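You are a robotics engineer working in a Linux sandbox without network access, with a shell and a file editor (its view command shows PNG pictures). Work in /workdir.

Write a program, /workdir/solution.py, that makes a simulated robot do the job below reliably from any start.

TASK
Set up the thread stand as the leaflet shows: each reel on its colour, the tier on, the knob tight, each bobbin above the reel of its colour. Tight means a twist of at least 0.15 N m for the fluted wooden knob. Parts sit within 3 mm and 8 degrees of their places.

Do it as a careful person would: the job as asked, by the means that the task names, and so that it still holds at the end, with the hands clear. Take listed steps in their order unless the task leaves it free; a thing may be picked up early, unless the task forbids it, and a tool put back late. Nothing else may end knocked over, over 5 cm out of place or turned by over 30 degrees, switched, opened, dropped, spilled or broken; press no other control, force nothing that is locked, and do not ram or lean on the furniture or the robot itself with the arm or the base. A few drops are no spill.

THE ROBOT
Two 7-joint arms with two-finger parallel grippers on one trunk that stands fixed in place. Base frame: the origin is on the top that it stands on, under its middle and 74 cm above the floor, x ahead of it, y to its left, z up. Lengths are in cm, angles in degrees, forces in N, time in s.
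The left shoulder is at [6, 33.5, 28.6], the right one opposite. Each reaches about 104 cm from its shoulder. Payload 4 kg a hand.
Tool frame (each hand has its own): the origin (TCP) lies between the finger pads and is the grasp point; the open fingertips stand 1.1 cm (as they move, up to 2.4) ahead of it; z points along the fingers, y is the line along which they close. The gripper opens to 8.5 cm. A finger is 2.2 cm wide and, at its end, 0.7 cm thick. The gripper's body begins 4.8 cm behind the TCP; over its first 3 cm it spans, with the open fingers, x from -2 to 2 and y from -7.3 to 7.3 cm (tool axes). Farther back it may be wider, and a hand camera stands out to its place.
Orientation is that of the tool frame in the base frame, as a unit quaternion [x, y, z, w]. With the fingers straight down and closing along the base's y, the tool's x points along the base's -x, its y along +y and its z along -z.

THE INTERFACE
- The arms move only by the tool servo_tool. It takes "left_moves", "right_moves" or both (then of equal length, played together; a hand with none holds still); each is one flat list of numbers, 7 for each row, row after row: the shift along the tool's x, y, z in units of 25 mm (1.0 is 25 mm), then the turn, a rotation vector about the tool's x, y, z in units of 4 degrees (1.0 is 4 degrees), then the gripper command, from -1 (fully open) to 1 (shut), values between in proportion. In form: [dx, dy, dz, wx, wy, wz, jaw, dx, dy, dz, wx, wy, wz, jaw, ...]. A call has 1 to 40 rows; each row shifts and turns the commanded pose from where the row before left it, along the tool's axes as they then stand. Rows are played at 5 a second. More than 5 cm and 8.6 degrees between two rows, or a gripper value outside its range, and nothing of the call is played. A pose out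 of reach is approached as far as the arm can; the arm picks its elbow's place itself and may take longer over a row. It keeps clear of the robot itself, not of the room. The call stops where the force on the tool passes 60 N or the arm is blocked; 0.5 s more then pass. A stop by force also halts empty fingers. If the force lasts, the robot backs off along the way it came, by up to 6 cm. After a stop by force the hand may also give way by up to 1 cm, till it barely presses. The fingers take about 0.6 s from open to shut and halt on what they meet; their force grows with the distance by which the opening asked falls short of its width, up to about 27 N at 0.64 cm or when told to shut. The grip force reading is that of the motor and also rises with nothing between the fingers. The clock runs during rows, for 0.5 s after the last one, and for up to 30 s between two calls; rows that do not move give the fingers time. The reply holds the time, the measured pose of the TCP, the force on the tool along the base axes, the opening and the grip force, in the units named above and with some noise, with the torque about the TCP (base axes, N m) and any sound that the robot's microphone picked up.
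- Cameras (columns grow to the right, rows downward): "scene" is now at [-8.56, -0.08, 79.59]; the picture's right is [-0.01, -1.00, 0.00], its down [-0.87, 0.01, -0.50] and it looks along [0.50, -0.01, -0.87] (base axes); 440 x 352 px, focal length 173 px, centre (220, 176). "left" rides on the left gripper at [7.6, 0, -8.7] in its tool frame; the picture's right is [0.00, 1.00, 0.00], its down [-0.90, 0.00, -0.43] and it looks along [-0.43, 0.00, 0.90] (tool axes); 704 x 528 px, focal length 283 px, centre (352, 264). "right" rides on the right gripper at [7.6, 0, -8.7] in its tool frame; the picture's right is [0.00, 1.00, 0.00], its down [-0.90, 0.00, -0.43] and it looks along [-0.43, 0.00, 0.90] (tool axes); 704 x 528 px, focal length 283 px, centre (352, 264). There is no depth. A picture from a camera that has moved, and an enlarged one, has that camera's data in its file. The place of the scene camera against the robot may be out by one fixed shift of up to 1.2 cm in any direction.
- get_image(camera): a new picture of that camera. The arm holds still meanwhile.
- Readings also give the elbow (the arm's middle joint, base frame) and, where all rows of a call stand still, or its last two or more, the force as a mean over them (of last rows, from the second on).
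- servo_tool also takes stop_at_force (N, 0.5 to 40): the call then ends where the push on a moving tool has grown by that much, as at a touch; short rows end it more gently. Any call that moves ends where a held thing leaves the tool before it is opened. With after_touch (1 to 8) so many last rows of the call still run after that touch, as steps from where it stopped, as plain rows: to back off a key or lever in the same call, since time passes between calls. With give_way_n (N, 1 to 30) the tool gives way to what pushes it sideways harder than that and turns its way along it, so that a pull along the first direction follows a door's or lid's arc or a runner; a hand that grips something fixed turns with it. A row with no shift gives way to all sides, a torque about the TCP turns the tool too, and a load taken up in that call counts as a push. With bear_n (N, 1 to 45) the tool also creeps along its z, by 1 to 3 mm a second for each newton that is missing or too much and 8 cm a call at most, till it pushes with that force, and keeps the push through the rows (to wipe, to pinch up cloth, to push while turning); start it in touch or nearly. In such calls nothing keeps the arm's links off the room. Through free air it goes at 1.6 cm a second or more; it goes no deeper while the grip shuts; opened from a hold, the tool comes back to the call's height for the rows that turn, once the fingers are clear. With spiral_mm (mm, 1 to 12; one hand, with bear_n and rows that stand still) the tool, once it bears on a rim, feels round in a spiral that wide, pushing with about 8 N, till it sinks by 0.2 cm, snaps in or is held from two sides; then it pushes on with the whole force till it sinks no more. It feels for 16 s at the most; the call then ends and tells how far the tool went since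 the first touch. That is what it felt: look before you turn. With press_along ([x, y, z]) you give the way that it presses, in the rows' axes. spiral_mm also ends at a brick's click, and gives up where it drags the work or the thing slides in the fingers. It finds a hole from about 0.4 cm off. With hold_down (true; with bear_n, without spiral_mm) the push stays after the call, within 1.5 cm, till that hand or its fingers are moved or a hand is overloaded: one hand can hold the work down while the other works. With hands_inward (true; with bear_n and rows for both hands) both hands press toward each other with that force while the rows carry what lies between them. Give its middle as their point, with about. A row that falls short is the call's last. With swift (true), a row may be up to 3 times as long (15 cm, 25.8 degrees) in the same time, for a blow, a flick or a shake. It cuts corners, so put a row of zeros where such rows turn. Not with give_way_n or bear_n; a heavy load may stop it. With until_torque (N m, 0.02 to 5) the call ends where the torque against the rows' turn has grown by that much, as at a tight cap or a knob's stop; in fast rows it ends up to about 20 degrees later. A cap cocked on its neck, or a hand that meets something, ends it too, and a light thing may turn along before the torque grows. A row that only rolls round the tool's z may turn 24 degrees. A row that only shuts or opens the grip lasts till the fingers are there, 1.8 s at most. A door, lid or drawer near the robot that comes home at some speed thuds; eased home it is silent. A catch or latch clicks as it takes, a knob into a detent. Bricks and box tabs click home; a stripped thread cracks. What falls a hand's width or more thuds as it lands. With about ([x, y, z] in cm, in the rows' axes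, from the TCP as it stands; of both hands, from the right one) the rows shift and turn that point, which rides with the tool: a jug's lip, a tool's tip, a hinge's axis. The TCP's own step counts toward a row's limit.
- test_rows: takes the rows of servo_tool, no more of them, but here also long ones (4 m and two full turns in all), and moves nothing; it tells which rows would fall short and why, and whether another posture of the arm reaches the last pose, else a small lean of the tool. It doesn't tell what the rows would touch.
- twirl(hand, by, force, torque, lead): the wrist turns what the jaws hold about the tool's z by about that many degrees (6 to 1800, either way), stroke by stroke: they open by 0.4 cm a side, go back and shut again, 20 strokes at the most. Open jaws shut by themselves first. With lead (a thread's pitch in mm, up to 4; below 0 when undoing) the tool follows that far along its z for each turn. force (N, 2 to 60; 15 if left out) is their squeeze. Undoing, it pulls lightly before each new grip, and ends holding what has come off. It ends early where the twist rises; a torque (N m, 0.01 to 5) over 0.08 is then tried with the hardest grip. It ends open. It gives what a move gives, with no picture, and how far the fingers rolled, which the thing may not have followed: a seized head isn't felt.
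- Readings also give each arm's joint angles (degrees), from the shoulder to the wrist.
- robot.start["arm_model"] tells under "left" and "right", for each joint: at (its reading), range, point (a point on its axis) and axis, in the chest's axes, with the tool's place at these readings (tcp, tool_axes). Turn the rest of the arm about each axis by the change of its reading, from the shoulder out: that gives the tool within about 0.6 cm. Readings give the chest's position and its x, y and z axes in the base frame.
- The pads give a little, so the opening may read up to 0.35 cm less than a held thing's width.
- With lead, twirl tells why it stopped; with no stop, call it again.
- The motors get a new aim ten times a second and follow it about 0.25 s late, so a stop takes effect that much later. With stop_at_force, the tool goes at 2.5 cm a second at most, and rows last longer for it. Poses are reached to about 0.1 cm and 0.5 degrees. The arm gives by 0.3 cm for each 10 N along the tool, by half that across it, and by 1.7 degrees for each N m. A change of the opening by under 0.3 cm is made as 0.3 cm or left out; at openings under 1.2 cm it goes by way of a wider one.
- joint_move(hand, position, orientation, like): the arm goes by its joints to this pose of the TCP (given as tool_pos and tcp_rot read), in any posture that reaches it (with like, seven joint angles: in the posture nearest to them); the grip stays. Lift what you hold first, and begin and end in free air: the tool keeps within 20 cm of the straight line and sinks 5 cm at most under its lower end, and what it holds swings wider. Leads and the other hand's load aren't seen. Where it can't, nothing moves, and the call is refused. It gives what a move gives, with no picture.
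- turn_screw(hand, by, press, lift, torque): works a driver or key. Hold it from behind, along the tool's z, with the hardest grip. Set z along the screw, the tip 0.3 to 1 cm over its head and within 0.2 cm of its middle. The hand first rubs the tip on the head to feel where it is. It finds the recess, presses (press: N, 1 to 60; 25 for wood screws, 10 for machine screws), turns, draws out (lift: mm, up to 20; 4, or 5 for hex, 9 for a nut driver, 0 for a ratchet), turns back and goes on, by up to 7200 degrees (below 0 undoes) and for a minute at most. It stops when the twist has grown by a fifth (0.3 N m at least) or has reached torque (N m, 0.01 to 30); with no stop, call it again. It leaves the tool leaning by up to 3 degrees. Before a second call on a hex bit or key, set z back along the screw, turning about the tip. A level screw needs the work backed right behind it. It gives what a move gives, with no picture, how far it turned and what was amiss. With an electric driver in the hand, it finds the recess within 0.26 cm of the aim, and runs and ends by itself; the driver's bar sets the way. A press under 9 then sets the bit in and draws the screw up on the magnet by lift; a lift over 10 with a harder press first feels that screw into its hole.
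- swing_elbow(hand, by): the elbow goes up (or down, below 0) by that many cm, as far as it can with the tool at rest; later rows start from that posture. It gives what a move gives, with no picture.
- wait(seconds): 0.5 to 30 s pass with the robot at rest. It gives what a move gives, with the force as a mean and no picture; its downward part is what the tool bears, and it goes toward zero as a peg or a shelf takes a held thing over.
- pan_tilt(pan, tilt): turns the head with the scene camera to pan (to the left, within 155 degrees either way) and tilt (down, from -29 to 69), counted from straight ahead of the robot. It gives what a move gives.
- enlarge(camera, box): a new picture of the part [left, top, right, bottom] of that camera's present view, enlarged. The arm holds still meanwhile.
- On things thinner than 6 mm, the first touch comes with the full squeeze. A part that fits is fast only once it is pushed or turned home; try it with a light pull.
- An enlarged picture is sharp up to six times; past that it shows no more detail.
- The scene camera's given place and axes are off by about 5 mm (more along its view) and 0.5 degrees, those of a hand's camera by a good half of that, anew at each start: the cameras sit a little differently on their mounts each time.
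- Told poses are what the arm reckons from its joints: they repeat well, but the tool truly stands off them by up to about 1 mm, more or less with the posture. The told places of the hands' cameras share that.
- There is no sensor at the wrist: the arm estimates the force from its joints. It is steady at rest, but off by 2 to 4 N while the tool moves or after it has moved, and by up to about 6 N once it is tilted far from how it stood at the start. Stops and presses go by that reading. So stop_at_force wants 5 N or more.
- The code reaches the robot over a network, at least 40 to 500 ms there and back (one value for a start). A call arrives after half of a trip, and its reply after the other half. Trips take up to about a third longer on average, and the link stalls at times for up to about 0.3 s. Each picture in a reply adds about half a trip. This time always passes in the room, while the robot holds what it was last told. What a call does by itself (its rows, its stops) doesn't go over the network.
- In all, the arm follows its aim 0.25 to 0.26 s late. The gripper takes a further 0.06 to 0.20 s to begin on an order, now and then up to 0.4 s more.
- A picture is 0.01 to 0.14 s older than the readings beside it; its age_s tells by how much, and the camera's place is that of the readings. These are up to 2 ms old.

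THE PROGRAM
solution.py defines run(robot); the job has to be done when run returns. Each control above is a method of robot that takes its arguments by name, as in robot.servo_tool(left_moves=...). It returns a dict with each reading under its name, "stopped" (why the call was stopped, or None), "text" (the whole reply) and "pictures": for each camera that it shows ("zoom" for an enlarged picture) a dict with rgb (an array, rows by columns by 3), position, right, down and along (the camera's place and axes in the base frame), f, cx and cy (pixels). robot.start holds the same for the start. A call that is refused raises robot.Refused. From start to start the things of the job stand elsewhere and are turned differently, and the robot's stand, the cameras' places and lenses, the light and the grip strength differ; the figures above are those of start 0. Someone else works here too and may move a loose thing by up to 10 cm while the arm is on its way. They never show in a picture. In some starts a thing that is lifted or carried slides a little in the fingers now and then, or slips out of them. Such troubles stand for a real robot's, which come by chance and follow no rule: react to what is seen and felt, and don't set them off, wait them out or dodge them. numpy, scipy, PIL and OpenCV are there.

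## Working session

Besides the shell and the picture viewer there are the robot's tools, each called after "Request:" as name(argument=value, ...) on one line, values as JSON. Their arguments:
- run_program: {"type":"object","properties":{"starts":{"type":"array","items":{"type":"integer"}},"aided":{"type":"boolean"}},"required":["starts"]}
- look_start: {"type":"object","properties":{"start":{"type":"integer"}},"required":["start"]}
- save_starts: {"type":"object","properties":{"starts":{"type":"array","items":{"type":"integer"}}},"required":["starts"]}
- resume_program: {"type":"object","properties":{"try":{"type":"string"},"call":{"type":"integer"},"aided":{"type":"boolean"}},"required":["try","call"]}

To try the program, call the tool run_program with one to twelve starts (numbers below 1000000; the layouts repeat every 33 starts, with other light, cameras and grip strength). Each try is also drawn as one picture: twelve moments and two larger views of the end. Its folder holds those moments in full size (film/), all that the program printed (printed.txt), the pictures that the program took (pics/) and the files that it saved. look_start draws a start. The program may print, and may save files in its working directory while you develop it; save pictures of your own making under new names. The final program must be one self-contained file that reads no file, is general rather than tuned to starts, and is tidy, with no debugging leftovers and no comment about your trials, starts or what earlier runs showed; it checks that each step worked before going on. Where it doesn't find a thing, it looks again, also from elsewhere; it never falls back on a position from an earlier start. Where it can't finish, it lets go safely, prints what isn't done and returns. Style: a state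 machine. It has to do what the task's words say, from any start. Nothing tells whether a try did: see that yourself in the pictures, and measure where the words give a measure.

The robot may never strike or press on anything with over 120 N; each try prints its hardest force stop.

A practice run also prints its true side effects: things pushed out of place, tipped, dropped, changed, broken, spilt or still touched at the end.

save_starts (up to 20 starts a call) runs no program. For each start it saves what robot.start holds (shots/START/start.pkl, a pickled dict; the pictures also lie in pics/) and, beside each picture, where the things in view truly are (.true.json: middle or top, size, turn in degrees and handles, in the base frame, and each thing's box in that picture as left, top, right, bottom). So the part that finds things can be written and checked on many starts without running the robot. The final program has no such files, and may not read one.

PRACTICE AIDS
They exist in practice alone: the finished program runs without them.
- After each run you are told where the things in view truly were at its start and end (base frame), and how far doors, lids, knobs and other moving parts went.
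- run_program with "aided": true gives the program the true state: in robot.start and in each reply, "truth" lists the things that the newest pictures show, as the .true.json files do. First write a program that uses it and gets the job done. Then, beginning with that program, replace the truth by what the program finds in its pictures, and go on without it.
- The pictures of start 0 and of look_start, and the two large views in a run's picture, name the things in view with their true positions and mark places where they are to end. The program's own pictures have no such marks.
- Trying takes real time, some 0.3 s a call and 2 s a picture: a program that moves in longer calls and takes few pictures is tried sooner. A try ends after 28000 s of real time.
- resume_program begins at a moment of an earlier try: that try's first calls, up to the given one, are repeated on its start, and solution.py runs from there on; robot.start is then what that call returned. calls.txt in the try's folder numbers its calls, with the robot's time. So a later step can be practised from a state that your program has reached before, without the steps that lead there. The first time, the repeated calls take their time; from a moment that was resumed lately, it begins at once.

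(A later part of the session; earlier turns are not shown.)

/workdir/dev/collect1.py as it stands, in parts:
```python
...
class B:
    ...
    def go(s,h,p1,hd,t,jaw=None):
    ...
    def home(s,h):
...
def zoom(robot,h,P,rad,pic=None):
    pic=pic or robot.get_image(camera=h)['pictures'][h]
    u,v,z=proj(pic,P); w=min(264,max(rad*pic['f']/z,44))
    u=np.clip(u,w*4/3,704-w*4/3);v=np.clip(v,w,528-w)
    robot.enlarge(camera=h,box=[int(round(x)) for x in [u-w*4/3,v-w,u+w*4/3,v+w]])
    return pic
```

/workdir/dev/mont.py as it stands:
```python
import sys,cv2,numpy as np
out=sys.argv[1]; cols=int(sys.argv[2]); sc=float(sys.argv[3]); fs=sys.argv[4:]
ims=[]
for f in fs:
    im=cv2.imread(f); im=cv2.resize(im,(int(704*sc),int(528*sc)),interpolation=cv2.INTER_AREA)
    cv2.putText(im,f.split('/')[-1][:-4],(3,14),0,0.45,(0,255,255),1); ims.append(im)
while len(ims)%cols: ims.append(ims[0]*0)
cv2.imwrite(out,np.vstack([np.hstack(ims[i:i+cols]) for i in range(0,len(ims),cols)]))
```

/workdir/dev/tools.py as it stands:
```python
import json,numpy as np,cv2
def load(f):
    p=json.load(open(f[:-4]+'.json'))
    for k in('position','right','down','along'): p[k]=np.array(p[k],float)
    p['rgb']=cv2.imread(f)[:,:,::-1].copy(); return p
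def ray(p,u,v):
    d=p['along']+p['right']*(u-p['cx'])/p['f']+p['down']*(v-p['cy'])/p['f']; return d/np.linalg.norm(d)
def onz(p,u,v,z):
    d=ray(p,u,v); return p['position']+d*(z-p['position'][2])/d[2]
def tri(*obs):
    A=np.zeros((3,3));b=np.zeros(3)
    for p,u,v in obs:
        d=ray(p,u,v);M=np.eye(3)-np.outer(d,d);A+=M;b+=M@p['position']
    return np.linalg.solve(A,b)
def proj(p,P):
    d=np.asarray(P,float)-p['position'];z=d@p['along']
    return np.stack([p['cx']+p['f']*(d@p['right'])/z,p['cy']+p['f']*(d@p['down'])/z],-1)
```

View /workdir/v/a.png

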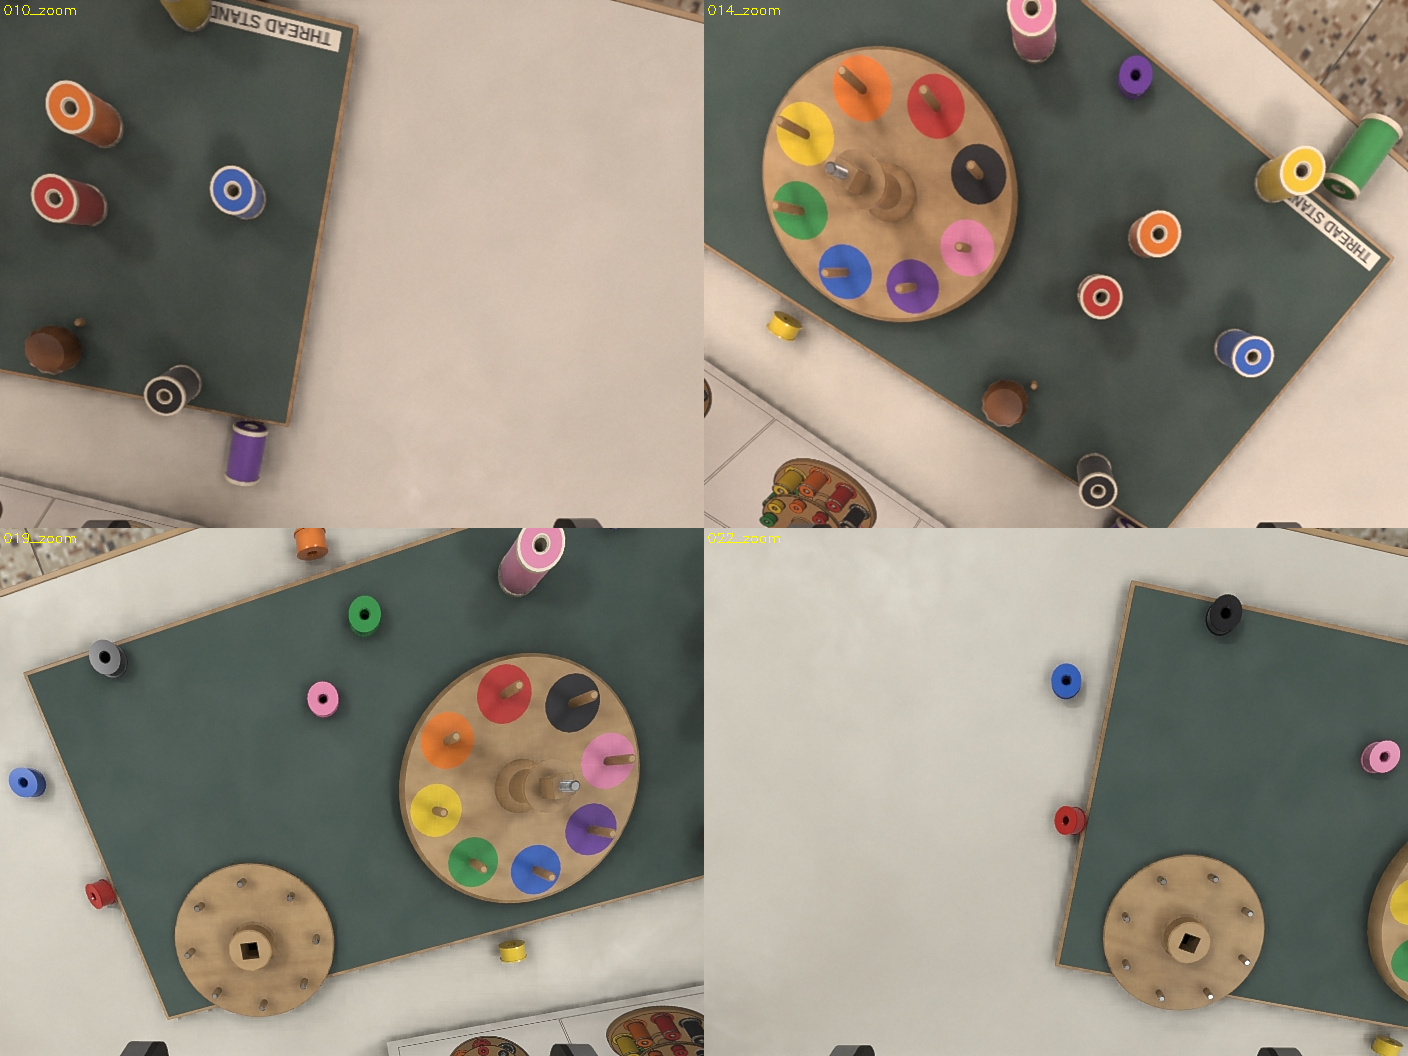

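```bash
cd /workdir; cat > dev/measure.py <<'E'
import sys; sys.path.insert(0,'dev')
from tools import *
from scipy.optimize import least_squares
from scipy.spatial.transform import Rotation as Rot
np.set_printoptions(precision=3,suppress=True,linewidth=200)
def cam(p,cal):
    A=np.array([p['right'],p['down'],p['along']]);q=dict(p)
    q['position']=p['position']+A.T@cal[:3];A=Rot.from_rotvec(cal[3:6]).as_matrix()@A
    q['right'],q['down'],q['along']=A
    if len(cal)>6:q['f']=p['f']*(1+cal[6])
    return q
def circ(c,r,n=48,a0=0,a1=360):
    a=np.radians(np.linspace(a0,a1,n,endpoint=False));e=np.stack([np.cos(a),np.sin(a),0*a],1)
    return np.array(c)+r*e,np.stack([-e[:,1],e[:,0],0*a],1)
def line(a,b,n=10):
    a,b=np.array(a,float),np.array(b,float);t=np.linspace(.12,.88,n)[:,None];return a+(b-a)*t,np.tile((b-a)/np.linalg.norm(b-a),(n,1))
def sides(c,r,z0,z1,eye,n=8):
    d=eye[:2]-np.array(c[:2]);D=np.linalg.norm(d);a=np.arctan2(d[1],d[0]);b=np.arccos(min(1,r/D));o=[]
    for s in(1,-1):
        e=np.array(c[:2])+r*np.array([np.cos(a+s*b),np.sin(a+s*b)]);o.append(line([*e,z0],[*e,z1],n))
    return o
def search(p,P,T,reach):
    uv=proj(p,P)-.5;t=proj(p,P+1e-3*T)-.5-uv;t/=np.linalg.norm(t,axis=1)[:,None];n=np.stack([-t[:,1],t[:,0]],1)
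    s=np.arange(-reach-1,reach+1.01,.5);im=np.sqrt(cv2.GaussianBlur(p['rgb'].astype(np.float32),(0,0),.7)+2)
    pr=0
    for k in(-1.5,0,1.5):
        g=(uv[:,None]+s[None,:,None]*n[:,None]+k*t[:,None]).astype(np.float32);pr=pr+cv2.remap(im,g[...,0],g[...,1],1,borderMode=cv2.BORDER_REPLICATE)/3
    G=np.linalg.norm(pr[:,2:]-pr[:,:-2],axis=2);ss=s[1:-1]
    i=np.clip((G*np.exp(-.5*(ss/reach)**2)).argmax(1),1,len(ss)-2);k=np.arange(len(i));a,b,c=G[k,i-1],G[k,i],G[k,i+1]
    off=ss[i]+.5*np.clip((a-c)/(2*(a-2*b+c)-1e-9),-1,1)
    ok=(b>.12)&(uv>3).all(1)&(uv[:,0]<700)&(uv[:,1]<524)
    return uv+off[:,None]*n,n,ok
def fit(model,par,free,pics,cal,reaches,calfree=True,draw=None):
    for reach in reaches:
        def cat(par,q): 
            c=model(par,q['position'],q);return np.vstack([a for a,b in c]),np.vstack([b for a,b in c])
        obs=[search(cam(p,cal),*cat(par,cam(p,cal)),reach) for p in pics]
        def un(x):
            q=dict(par);q.update(zip(free,x));return q,(x[len(free):] if calfree else cal)
        def res(x):
            q,c=un(x);r=[]
            for p,(e,n,ok) in zip(pics,obs):
                pp=cam(p,c);r.append((((proj(pp,cat(q,pp)[0])-.5-e)*n).sum(1))[ok])
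            if calfree:r.append(c/np.array([.3,.3,.3,.005,.005,.005,.005][:len(c)])*.5)
            return np.concatenate(r)
        x=np.r_[[par[k] for k in free],cal if calfree else []]
        r=least_squares(res,x,loss='cauchy',f_scale=max(.4,reach/6),x_scale='jac');par,cal=un(r.x)
    print({k:round(par[k],3) for k in free},cal,'med',np.median(abs(r.fun)))
    if draw:
        o=[]
        for p in pics:
            q=cam(p,cal);im=p['rgb'][:,:,::-1].copy()
            for u,v in proj(q,cat(par,q)[0])-.5: cv2.circle(im,(int(u*16),int(v*16)),16,(255,255,0),-1,cv2.LINE_AA,4)
            o.append(im)
        while len(o)%2:o.append(o[0]*0)
        cv2.imwrite(draw,np.vstack([np.hstack(o[i:i+2]) for i in range(0,len(o),2)][:2]))
    return par,cal
L=lambda n:load('runs/005_start0/pics/'+n+'.png')
E
cat > /tmp/a.py <<'E'
import sys; sys.path.insert(0,'dev')
from measure import *
def base(q,eye,p):
    c=np.array([q['x'],q['y'],0]);o=[]
    for k in range(8):
        a=np.radians(q['yaw']+45*k);e=c+q['R']*np.array([np.cos(a),np.sin(a),0])
        o.append(circ(e+[0,0,q['zt']],q['rp'],32))
        o+=sides(e,q['rpeg'],q['zt']+.3,q['zpeg']-.2,eye)
        o.append(circ(e+[0,0,q['zpeg']],q['rtip'],6))
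    a=np.degrees(np.arctan2(*(eye-c)[1::-1]))
    o.append(circ(c+[0,0,q['zrim']],8.3,40,a+90,a+270))
    o.append(circ(c+[0,0,q['zsh']],q['rsh'],20,a+60,a+140));o.append(circ(c+[0,0,q['zsh']],q['rsh'],20,a-140,a-60))
    o.append(circ(c+[0,0,12.4],q['rst'],12))
    o+=sides(c,q['rstud'],q['zsq']+.3,12.1,eye)
    cs=[c+[0,0,q['zsq']]+q['sq']*2**.5*np.array([np.cos(a),np.sin(a),0]) for a in np.radians(q['yaw']+45+90*np.arange(4))]
    o+=[line(cs[i],cs[i-1]) for i in range(4)]
    return o
par=dict(x=51.86,y=10.53,yaw=45,R=6.38,zt=1.95,rp=1.85,rpeg=.27,zpeg=5.55,rtip=.16,zrim=1.8,zsh=8.35,rsh=1.6,rst=.18,rstud=.3,zsq=10.55,sq=.61)
pics=[L(n) for n in['006_zoom','007_zoom','010_zoom','011_zoom','005_left','009_left','035_left','041_left','043_left','045_left']]
par,cal=fit(base,par,['x','y','yaw','R','zt','rp'],pics,np.zeros(6),[8,4])
par,cal=fit(base,par,list(par),pics,cal,[6,4,3,2],draw='v/a.png')
par,cal=fit(base,par,list(par),pics,np.r_[cal,0],[2,2])
E
python3 /tmp/a.py
```

```text
{'x': np.float64(51.777), 'y': np.float64(10.548), 'yaw': np.float64(44.975), 'R': np.float64(6.176), 'zt': np.float64(2.433), 'rp': np.float64(1.841)} [ 0.062 -0.068  0.303  0.005 -0.002 -0.002] med 0.6887917839892885
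{'x': np.float64(51.784), 'y': np.float64(10.545), 'yaw': np.float64(44.959), 'R': np.float64(5.996), 'zt': np.float64(2.692), 'rp': np.float64(1.784), 'rpeg': np.float64(0.302), 'zpeg': np.float64(6.089), 'rtip': np.float64(0.182), 'zrim': np.float64(2.272), 'zsh': np.float64(8.562), 'rsh': np.float64(1.5), 'rst': np.float64(0.215), 'rstud': np.float64(0.294), 'zsq': np.float64(10.734), 'sq': np.float64(0.597)} [ 0.108  0.151  0.767 -0.003 -0.    -0.002] med 0.2575401514889992
{'x': np.float64(51.784), 'y': np.float64(10.545), 'yaw': np.float64(44.959), 'R': np.float64(5.996), 'zt': np.float64(2.69), 'rp': np.float64(1.784), 'rpeg': np.float64(0.302), 'zpeg': np.float64(6.087), 'rtip': np.float64(0.182), 'zrim': np.float64(2.27), 'zsh': np.float64(8.56), 'rsh': np.float64(1.5), 'rst': np.float64(0.218), 'rstud': np.float64(0.294), 'zsq': np.float64(10.732), 'sq': np.float64(0.597)} [ 0.109  0.15   0.771 -0.003 -0.    -0.002 -0.   ] med 0.2594941305178955
```

View /workdir/v/a.png

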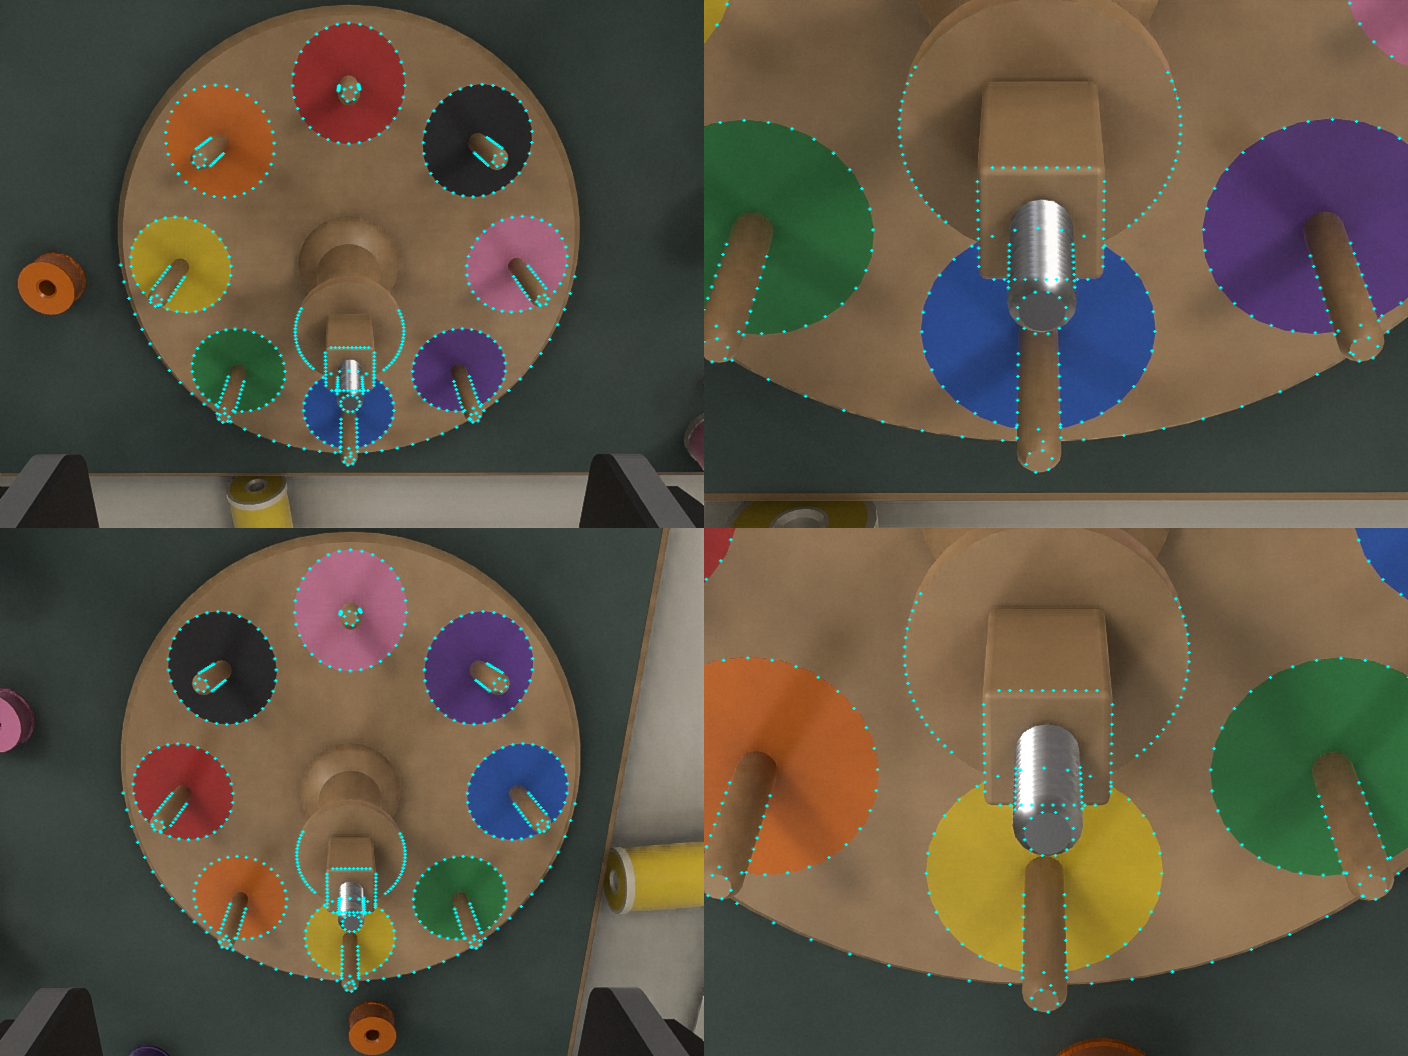

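```bash
cd /workdir; sed -i 's/round(par\[k\],3)/round(float(par[k]),3)/' dev/measure.py; cat > /tmp/a.py <<'E'
import sys; sys.path.insert(0,'dev')
from measure import *
cal=np.array([ 0.108,  0.151 , 0.767 ,-0.003 ,-0.,-0.002])
def tier(q,eye,p):
    c=np.array([q['x'],q['y'],0]);o=[]
    for k in range(8):
        a=np.radians(q['yaw']+45*k);e=c+q['R']*np.array([np.cos(a),np.sin(a),0])
        o+=sides(e,q['rpin'],q['zt']+.3,q['zpin']-.15,eye,4)
        o.append(circ(e+[0,0,q['zpin']],q['rtip'],6))
    a=np.degrees(np.arctan2(*(eye-c)[1::-1]))
    o.append(circ(c+[0,0,q['zrim']],q['rrim'],60))
    o.append(circ(c+[0,0,q['zh']],q['rh'],20,a-80,a+80))
    o.append(circ(c+[0,0,q['zf']],q['rh'],12,a-50,a+50))
    o.append(circ(c+[0,0,q['zt']],q['rf'],12,a-50,a+50))
    o.append(circ(c+[0,0,q['ztop']],q['rtop'],20,a-80,a+80))
    cs=[c+[0,0,q['ztop']]+q['sq']*2**.5*np.array([np.cos(a),np.sin(a),0]) for a in np.radians(q['yaw']+45+90*np.arange(4))]
    o+=[line(cs[i],cs[i-1]) for i in range(4)]
    return o
par=dict(x=66.7,y=26.9,yaw=47,R=4.8,zt=1.9,rpin=.22,zpin=3.0,rtip=.16,zrim=1.75,rrim=6.2,zh=3.5,rh=1.5,zf=2.05,rf=1.65,ztop=3.6,rtop=1.4,sq=.62)
pics=[L(n) for n in['016_zoom','017_zoom','020_zoom','021_zoom','015_left','019_left','041_left']]
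par,_=fit(tier,par,['x','y','yaw','R','zrim','ztop','sq'],pics,cal,[20,12,8],False)
par,_=fit(tier,par,list(par),pics,cal,[12,8,6,4,3,2],False,draw='v/a.png')
def bob(q,eye,p):
    c=np.array([q['x'],q['y'],0]);a=np.degrees(np.arctan2(*(eye-c)[1::-1]))
    return [circ(c+[0,0,q['zt']],q['r'],40,a+80,a+280),circ(c+[0,0,q['zb']],q['r'],30,a-70,a+70),circ(c+[0,0,q['zc']],q['rb'],20),circ(c+[0,0,q['zt']],q['rc'],20),circ(c+[0,0,q['zf']],q['r'],30,a-60,a+60),circ(c+[0,0,q['zw']],q['rw'],30,a-60,a+60)]
par=dict(x=68.1,y=13.5,zt=2.3,zb=1.1,r=1.02,zc=2.22,rb=.31,rc=.38,zf=2.2,zw=1.2,rw=.92)
pics=[L(n) for n in['026_zoom','025_left','029_left','019_left']]
par,_=fit(bob,par,['x','y'],pics,cal,[20,12,8],False)
par,_=fit(bob,par,['x','y','zt','zb','r','rb','rc','zf','rw'],pics,cal,[8,6,4,3,2],False,draw='v/b.png')
def reel(q,eye,p):
    c=np.array([q['x'],q['y'],0]);a=np.degrees(np.arctan2(*(eye-c)[1::-1]))
    return [circ(c+[0,0,q['zt']],q['r'],40,a+80,a+280),circ(c+[0,0,q['zb']],q['r'],30,a-70,a+70),circ(c+[0,0,q['zt']],q['rl'],40),circ(c+[0,0,q['zt']],q['ri'],20),circ(c+[0,0,q['zc']],q['rb'],20),circ(c+[0,0,q['zf']],q['r'],30,a-60,a+60),circ(c+[0,0,q['zw']],q['rw'],30,a-60,a+60)]+sides(c,q['rw'],1.6,4.5,eye)
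par=dict(x=67.7,y=3.2,zt=5.5,zb=1.1,r=1.3,rl=1.17,ri=.5,zc=5.38,rb=.35,zf=5.3,zw=1.3,rw=1.23)
pics=[L(n) for n in['027_zoom','030_zoom','025_left','029_left']]
par,_=fit(reel,par,['x','y'],pics,cal,[20,12,8],False)
par,_=fit(reel,par,list(par),pics,cal,[8,6,4,3,2],False,draw='v/c.png')
cv2.imwrite('v/b.png',np.vstack([cv2.imread('v/c.png')[:528],np.hstack([cv2.imread('v/b.png')[:528,:704],cv2.imread('v/a.png')[:528,:704]])]))
E
python3 /tmp/a.py
```

```text
{'x': 66.685, 'y': 26.956, 'yaw': 47.088, 'R': 4.894, 'zrim': 1.589, 'ztop': 3.66, 'sq': 0.624} [ 0.108  0.151  0.767 -0.003 -0.    -0.002] med 1.2779457281289124
{'x': 66.681, 'y': 26.952, 'yaw': 47.205, 'R': 4.862, 'zt': 2.027, 'rpin': 0.257, 'zpin': 3.146, 'rtip': 0.16, 'zrim': 1.657, 'rrim': 6.16, 'zh': 3.535, 'rh': 1.58, 'zf': 1.956, 'rf': 1.599, 'ztop': 3.671, 'rtop': 1.496, 'sq': 0.617} [ 0.108  0.151  0.767 -0.003 -0.    -0.002] med 0.36294032243892604
{'x': 68.112, 'y': 13.553} [ 0.108  0.151  0.767 -0.003 -0.    -0.002] med 0.9903465005222913
{'x': 68.105, 'y': 13.562, 'zt': 2.256, 'zb': 1.098, 'r': 1.025, 'rb': 0.293, 'rc': 0.317, 'zf': 2.256, 'rw': 0.939} [ 0.108  0.151  0.767 -0.003 -0.    -0.002] med 0.3969669439912731
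{'x': 67.668, 'y': 3.269} [ 0.108  0.151  0.767 -0.003 -0.    -0.002] med 1.8154924621943451
{'x': 67.649, 'y': 3.271, 'zt': 5.461, 'zb': 1.04, 'r': 1.341, 'rl': 1.188, 'ri': 0.518, 'zc': 5.351, 'rb': 0.351, 'zf': 5.445, 'zw': 1.476, 'rw': 1.306} [ 0.108  0.151  0.767 -0.003 -0.    -0.002] med 0.49561653504932296
```

View /workdir/v/b.png

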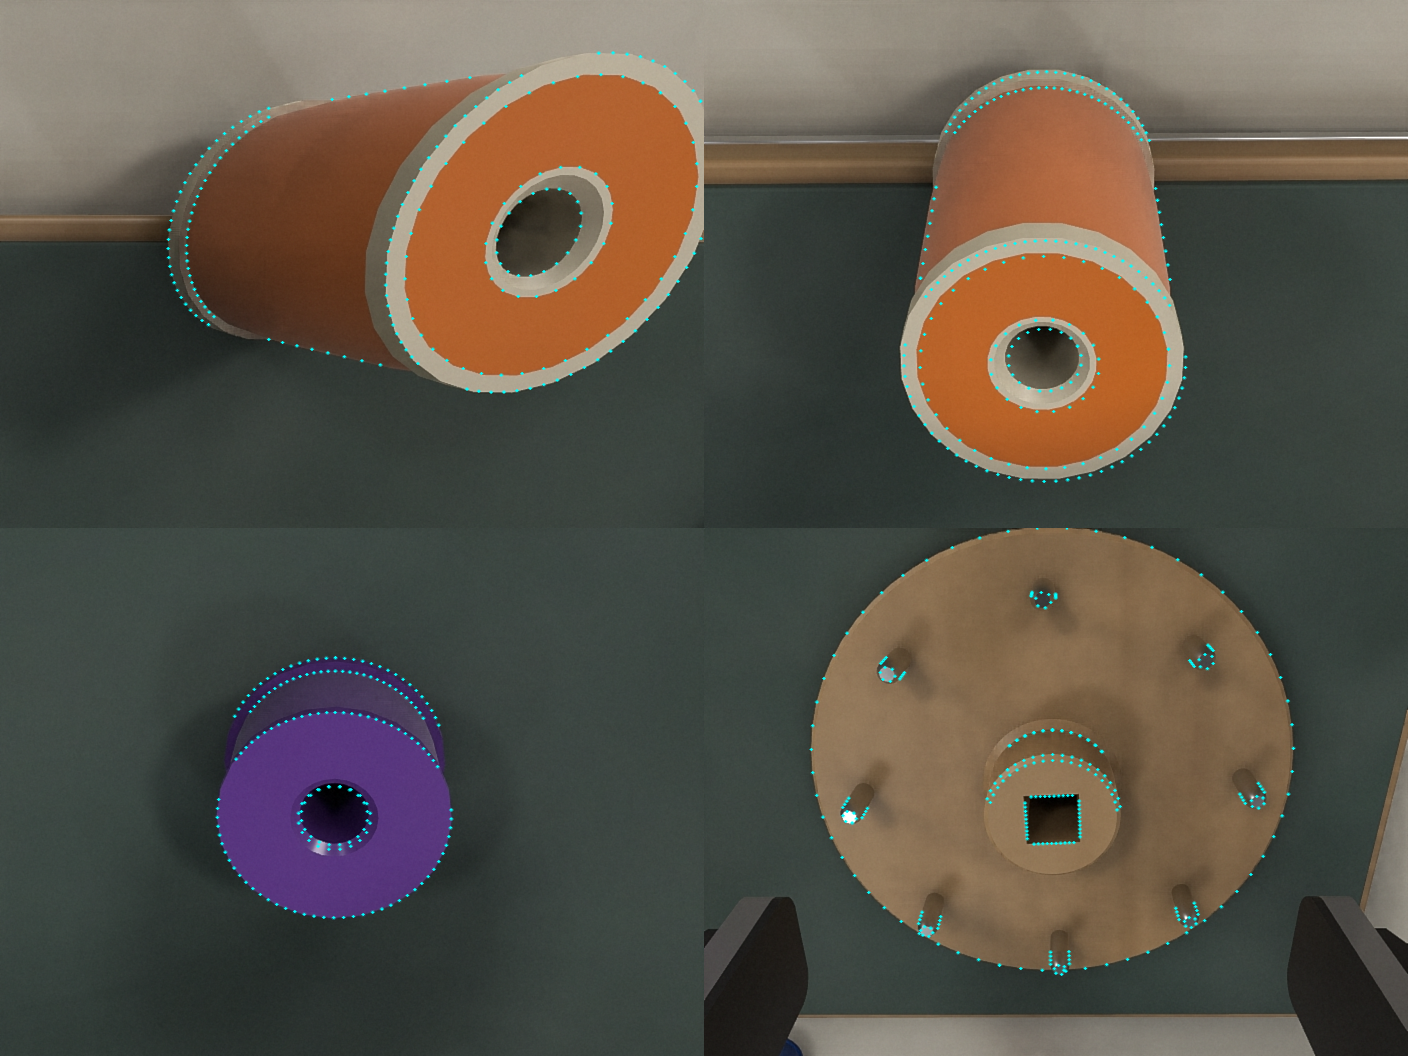

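```bash
cd /workdir; cat > /tmp/a.py <<'E'
import sys; sys.path.insert(0,'dev')
from measure import *
cal=np.array([ 0.108,  0.151 , 0.767 ,-0.003 ,-0.,-0.002])
print(tri((cam(L('035_left'),cal),444,303),(cam(L('041_left'),cal),499,217),(cam(L('045_left'),cal),517,130)))
a,b=[cam(L(n),cal) for n in('041_left','045_left')]
print('mat',[onz(cam(L('043_left'),cal),*uv,1.1) for uv in[(157,681-528),(527,680-528),(534,841-528),(150,841-528)]])
p=load('runs/008_start16/pics/010_zoom.png');print(onz(p,51,350,2.6))
E
python3 /tmp/a.py; cp dev/collect1.py solution.py; cat >> solution.py <<'E'
def run(robot):
    b=B(robot)
    b.home('right')
    s0=abs(robot.start['left_tool_pos'][0]-42.15)<.1
    K=np.array([27.0,3.3,1.5]) if s0 else np.array([40.2,-7.5,2.5])
    views=[(-45,0,13),(-45,25,13),(-45,-20,15),(-90,10,16),(0,10,16)] if s0 else [(0,0,13),(0,25,13),(0,-25,14),(-60,-15,18)]
    b.go('right',[K[0]+5,K[1]-5,36],-45 if s0 else 0,0)
    for hd,t,z in views:
        b.go('right',[K[0]+1,K[1]-1,z],hd,t)
        zoom(robot,'right',K,2.6)
E
```

```text
[25.677  2.441  1.702]
mat [array([85.042, 20.687,  1.1  ]), array([ 41.486, -22.586,   1.1  ]), array([22.953, -3.794,  1.1  ]), array([66.355, 39.257,  1.1  ])]
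[41.723 -3.811  2.6  ]
```

```bash
cd /workdir; sed -i 's/\[27.0,3.3,1.5\]/[25.7,2.4,1.6]/; s/\[40.2,-7.5,2.5\]/[41.7,-3.8,2.5]/; s/(-45,25,13),//; s/(0,25,13),//; s/(-45,-20,15),/(-45,-20,15),(-45,-40,11),/; s/(0,-25,14),/(0,-25,14),(0,-45,14),/' solution.py; python3 - <<'E'
s=open('/workdir/solution.py').read()
s=s.replace("b.go('right',[K[0]+1,K[1]-1,z],hd,t)","o=1+max(0,-t-20)*.2;b.go('right',[K[0]+o,K[1]-(o if s0 else 0),z],hd,t)")
open('/workdir/solution.py','w').write(s)
E
tail -12 solution.py
```

```text
    robot.enlarge(camera=h,box=[int(round(x)) for x in [u-w*4/3,v-w,u+w*4/3,v+w]])
    return pic
def run(robot):
    b=B(robot)
    b.home('right')
    s0=abs(robot.start['left_tool_pos'][0]-42.15)<.1
    K=np.array([25.7,2.4,1.6]) if s0 else np.array([41.7,-3.8,2.5])
    views=[(-45,0,13),(-45,-20,15),(-45,-40,11),(-90,10,16),(0,10,16)] if s0 else [(0,0,13),(0,-25,14),(0,-45,14),(-60,-15,18)]
    b.go('right',[K[0]+5,K[1]-5,36],-45 if s0 else 0,0)
    for hd,t,z in views:
        o=1+max(0,-t-20)*.2;b.go('right',[K[0]+o,K[1]-(o if s0 else 0),z],hd,t)
        zoom(robot,'right',K,2.6)
```

Request:
run_program(starts=[0,16])

```text
start 0: the program ran to its end; ended at 25 s after 18 calls; force stops 0; side effects: none; picture: runs/009_start0/film.png
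truly, at the start (base frame, cm): thread stand base middle [51.8, 10.5, 6.8], turned 45.0 degrees; bobbin tier middle [66.7, 26.9, 2.4], turned -133.0 degrees; red cotton reel middle [42.9, -1.9, 3.3], turned 45.0 degrees; red wound bobbin middle [76.2, 35.8, 0.6], turned 47.0 degrees; orange cotton reel middle [67.7, 3.2, 3.3], turned -23.0 degrees; orange wound bobbin middle [59.0, 19.1, 1.7], turned 87.0 degrees; yellow cotton reel middle [45.4, 22.3, 1.3], turned -130.0 degrees; yellow wound bobbin middle [61.0, -3.2, 1.7], turned 153.0 degrees; green cotton reel middle [40.8, -19.0, 3.3], turned 149.0 degrees; green wound bobbin middle [74.4, 16.2, 1.7], turned 147.0 degrees; blue cotton reel middle [30.5, -11.6, 3.3], turned 36.0 degrees; blue wound bobbin middle [81.8, 28.0, 0.6], turned -18.0 degrees; purple cotton reel middle [20.6, -5.9, 2.2], turned -24.0 degrees; purple wound bobbin middle [68.1, 13.5, 1.7], turned -106.0 degrees; pink cotton reel middle [34.7, 5.0, 3.3], turned 101.0 degrees; pink wound bobbin middle [59.0, -0.2, 1.7], turned -136.0 degrees
truly, at the end (base frame, cm): thread stand base middle [51.8, 10.5, 6.8], turned 45.0 degrees; bobbin tier middle [66.7, 26.9, 2.4], turned -133.0 degrees; red cotton reel middle [42.9, -1.9, 3.3], turned 45.0 degrees; red wound bobbin middle [76.2, 35.8, 0.6], turned 47.0 degrees; orange cotton reel middle [67.7, 3.2, 3.3], turned -23.0 degrees; orange wound bobbin middle [59.0, 19.1, 1.7], turned 87.0 degrees; yellow cotton reel middle [45.4, 22.3, 1.3], turned -130.0 degrees; yellow wound bobbin middle [61.0, -3.2, 1.7], turned 153.0 degrees; green cotton reel middle [40.8, -19.0, 3.3], turned 149.0 degrees; green wound bobbin middle [74.4, 16.2, 1.7], turned 147.0 degrees; blue cotton reel middle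 [30.5, -11.6, 3.3], turned 36.0 degrees; blue wound bobbin middle [81.8, 28.0, 0.6], turned -18.0 degrees; purple cotton reel middle [20.6, -5.9, 2.2], turned -24.0 degrees; purple wound bobbin middle [68.1, 13.5, 1.7], turned -106.0 degrees; pink cotton reel middle [34.7, 5.0, 3.3], turned 101.0 degrees; pink wound bobbin middle [59.0, -0.2, 1.7], turned -136.0 degrees
home right 9.3 [41.97, -47.97, 39.99] [-24.6, 10.5, -2.3, 77.7, 0.5, 92.0, 0.6] None
go right [30.7 -2.6 36. ] -45 0 err [0.25 0.12 0.  ] -0.4 0.2 None [25.7, 13.6, -32.6, 83.4, 7.5, 85.1, -103.6] [14.92, -29.4, 69.59]
go right [26.7  1.4 13. ] -45 0 err [0.02 0.   0.05] 0.1 -0.1 None [39.2, 28.5, -27.0, 109.5, 17.5, 45.8, -120.7] [21.69, -20.9, 65.71]
go right [26.7  1.4 15. ] -45 -20 err [ 0.05  0.02 -0.02] 0.2 0.2 None [13.6, 31.4, -42.5, 110.9, 1.3, 42.7, -97.1] [27.1, -28.61, 64.69]
go right [30.7 -2.6 11. ] -45 -40 err [-0.03 -0.03  0.01] -0.3 -0.4 None [-9.6, 50.5, -50.1, 110.3, -4.1, 42.7, -73.2] [37.61, -39.1, 55.69]
go right [26.7  1.4 16. ] -90 10 err [0.02 0.02 0.02] 0.1 0.3 None [63.9, 28.4, 2.1, 99.1, 4.4, 61.7, -154.3] [15.27, -15.3, 65.62]
go right [26.7  1.4 16. ] 0 10 err [ 0.01  0.04 -0.03] -0.1 -0.1 None [52.8, 21.8, -16.9, 112.1, 21.8, 45.3, -83.6] [15.78, -21.11, 67.71]

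start 16: the program ran to its end; ended at 22 s after 15 calls; force stops 0; side effects: none; picture: runs/009_start16/film.png
truly, at the start (base frame, cm): thread stand base middle [49.2, 9.0, 6.8], turned 90.0 degrees; bobbin tier middle [43.2, 30.7, 2.4], turned -99.0 degrees; red cotton reel middle [51.7, -6.0, 3.3], turned 90.0 degrees; red wound bobbin middle [50.0, 41.0, 1.1], turned 33.0 degrees; orange cotton reel middle [56.8, -6.7, 3.3], turned 10.0 degrees; orange wound bobbin middle [67.4, 18.8, 1.0], turned -97.0 degrees; yellow cotton reel middle [64.5, -11.6, 3.3], turned -153.0 degrees; yellow wound bobbin middle [37.0, 11.4, 1.0], turned 88.0 degrees; green cotton reel middle [68.7, -15.3, 1.3], turned -87.0 degrees; green wound bobbin middle [62.3, 16.6, 1.7], turned -7.0 degrees; blue cotton reel middle [54.3, -16.5, 3.3], turned -67.0 degrees; blue wound bobbin middle [59.1, 43.1, 0.6], turned 82.0 degrees; purple cotton reel middle [36.1, -19.1, 1.3], turned -91.0 degrees; purple wound bobbin middle [63.8, -0.2, 1.7], turned -99.0 degrees; pink cotton reel middle [62.1, 6.3, 3.3], turned 116.0 degrees; pink wound bobbin middle [58.3, 20.6, 1.7], turned 60.0 degrees
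truly, at the end (base frame, cm): thread stand base middle [49.2, 9.0, 6.8], turned 90.0 degrees; bobbin tier middle [43.2, 30.7, 2.4], turned -99.0 degrees; red cotton reel middle [51.7, -6.0, 3.3], turned 90.0 degrees; red wound bobbin middle [50.0, 41.0, 1.1], turned 33.0 degrees; orange cotton reel middle [56.8, -6.7, 3.3], turned 10.0 degrees; orange wound bobbin middle [67.4, 18.8, 1.0], turned -97.0 degrees; yellow wound bobbin middle [37.0, 11.4, 1.0], turned 88.0 degrees; green wound bobbin middle [62.3, 16.6, 1.7], turned -7.0 degrees; blue cotton reel middle [54.3, -16.5, 3.3], turned -67.0 degrees; blue wound bobbin middle [59.1, 43.1, 0.6], turned 82.0 degrees; purple cotton reel middle [36.1, -19.1, 1.3], turned -91.0 degrees; purple wound bobbin middle [63.8, -0.2, 1.7], turned -99.0 degrees; pink cotton reel middle [62.1, 6.3, 3.3], turned 116.0 degrees; pink wound bobbin middle [58.3, 20.6, 1.7], turned 60.0 degrees; black cotton reel middle [40.7, -13.7, 3.3], turned 73.0 degrees; black wound bobbin middle [64.6, 33.7, 1.7], turned -23.0 degrees
home right 9.2 [41.98, -47.98, 40.05] [-22.6, 10.5, 0.3, 77.7, -0.2, 92.1, 1.0] None
go right [46.7 -8.8 36. ] 0 0 err [ 0.08  0.   -0.18] 0.2 0.2 None [19.7, 23.5, -18.3, 68.5, 7.6, 89.0, -36.5] [21.81, -27.89, 67.19]
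go right [42.7 -3.8 13. ] 0 0 err [0.   0.06 0.05] -0.3 -0.1 None [27.5, 33.8, -16.0, 96.7, 10.9, 50.8, -48.2] [26.88, -22.7, 63.62]
go right [43.7 -3.8 14. ] 0 -25 err [0.04 0.05 0.02] 0.1 0.2 None [19.2, 49.5, -21.6, 70.6, 1.9, 82.5, -37.1] [36.2, -23.1, 56.11]
go right [47.7 -3.8 14. ] 0 -45 err [-0.01  0.   -0.01] -0.1 -0.2 None [19.5, 71.4, -21.6, 33.1, -3.3, 116.3, -34.8] [43.7, -20.31, 42.18]
go right [42.7 -3.8 18. ] -60 -15 err [-0.06 -0.01  0.03] 0.1 -0.1 None [22.4, 29.2, -9.1, 95.0, -12.8, 56.5, -83.1] [25.1, -25.69, 65.41]
```

```bash
cd /workdir; python3 dev/mont.py v/a.png 3 0.75 runs/009_start*/pics/*_zoom.png
```

```text
(no output)
```

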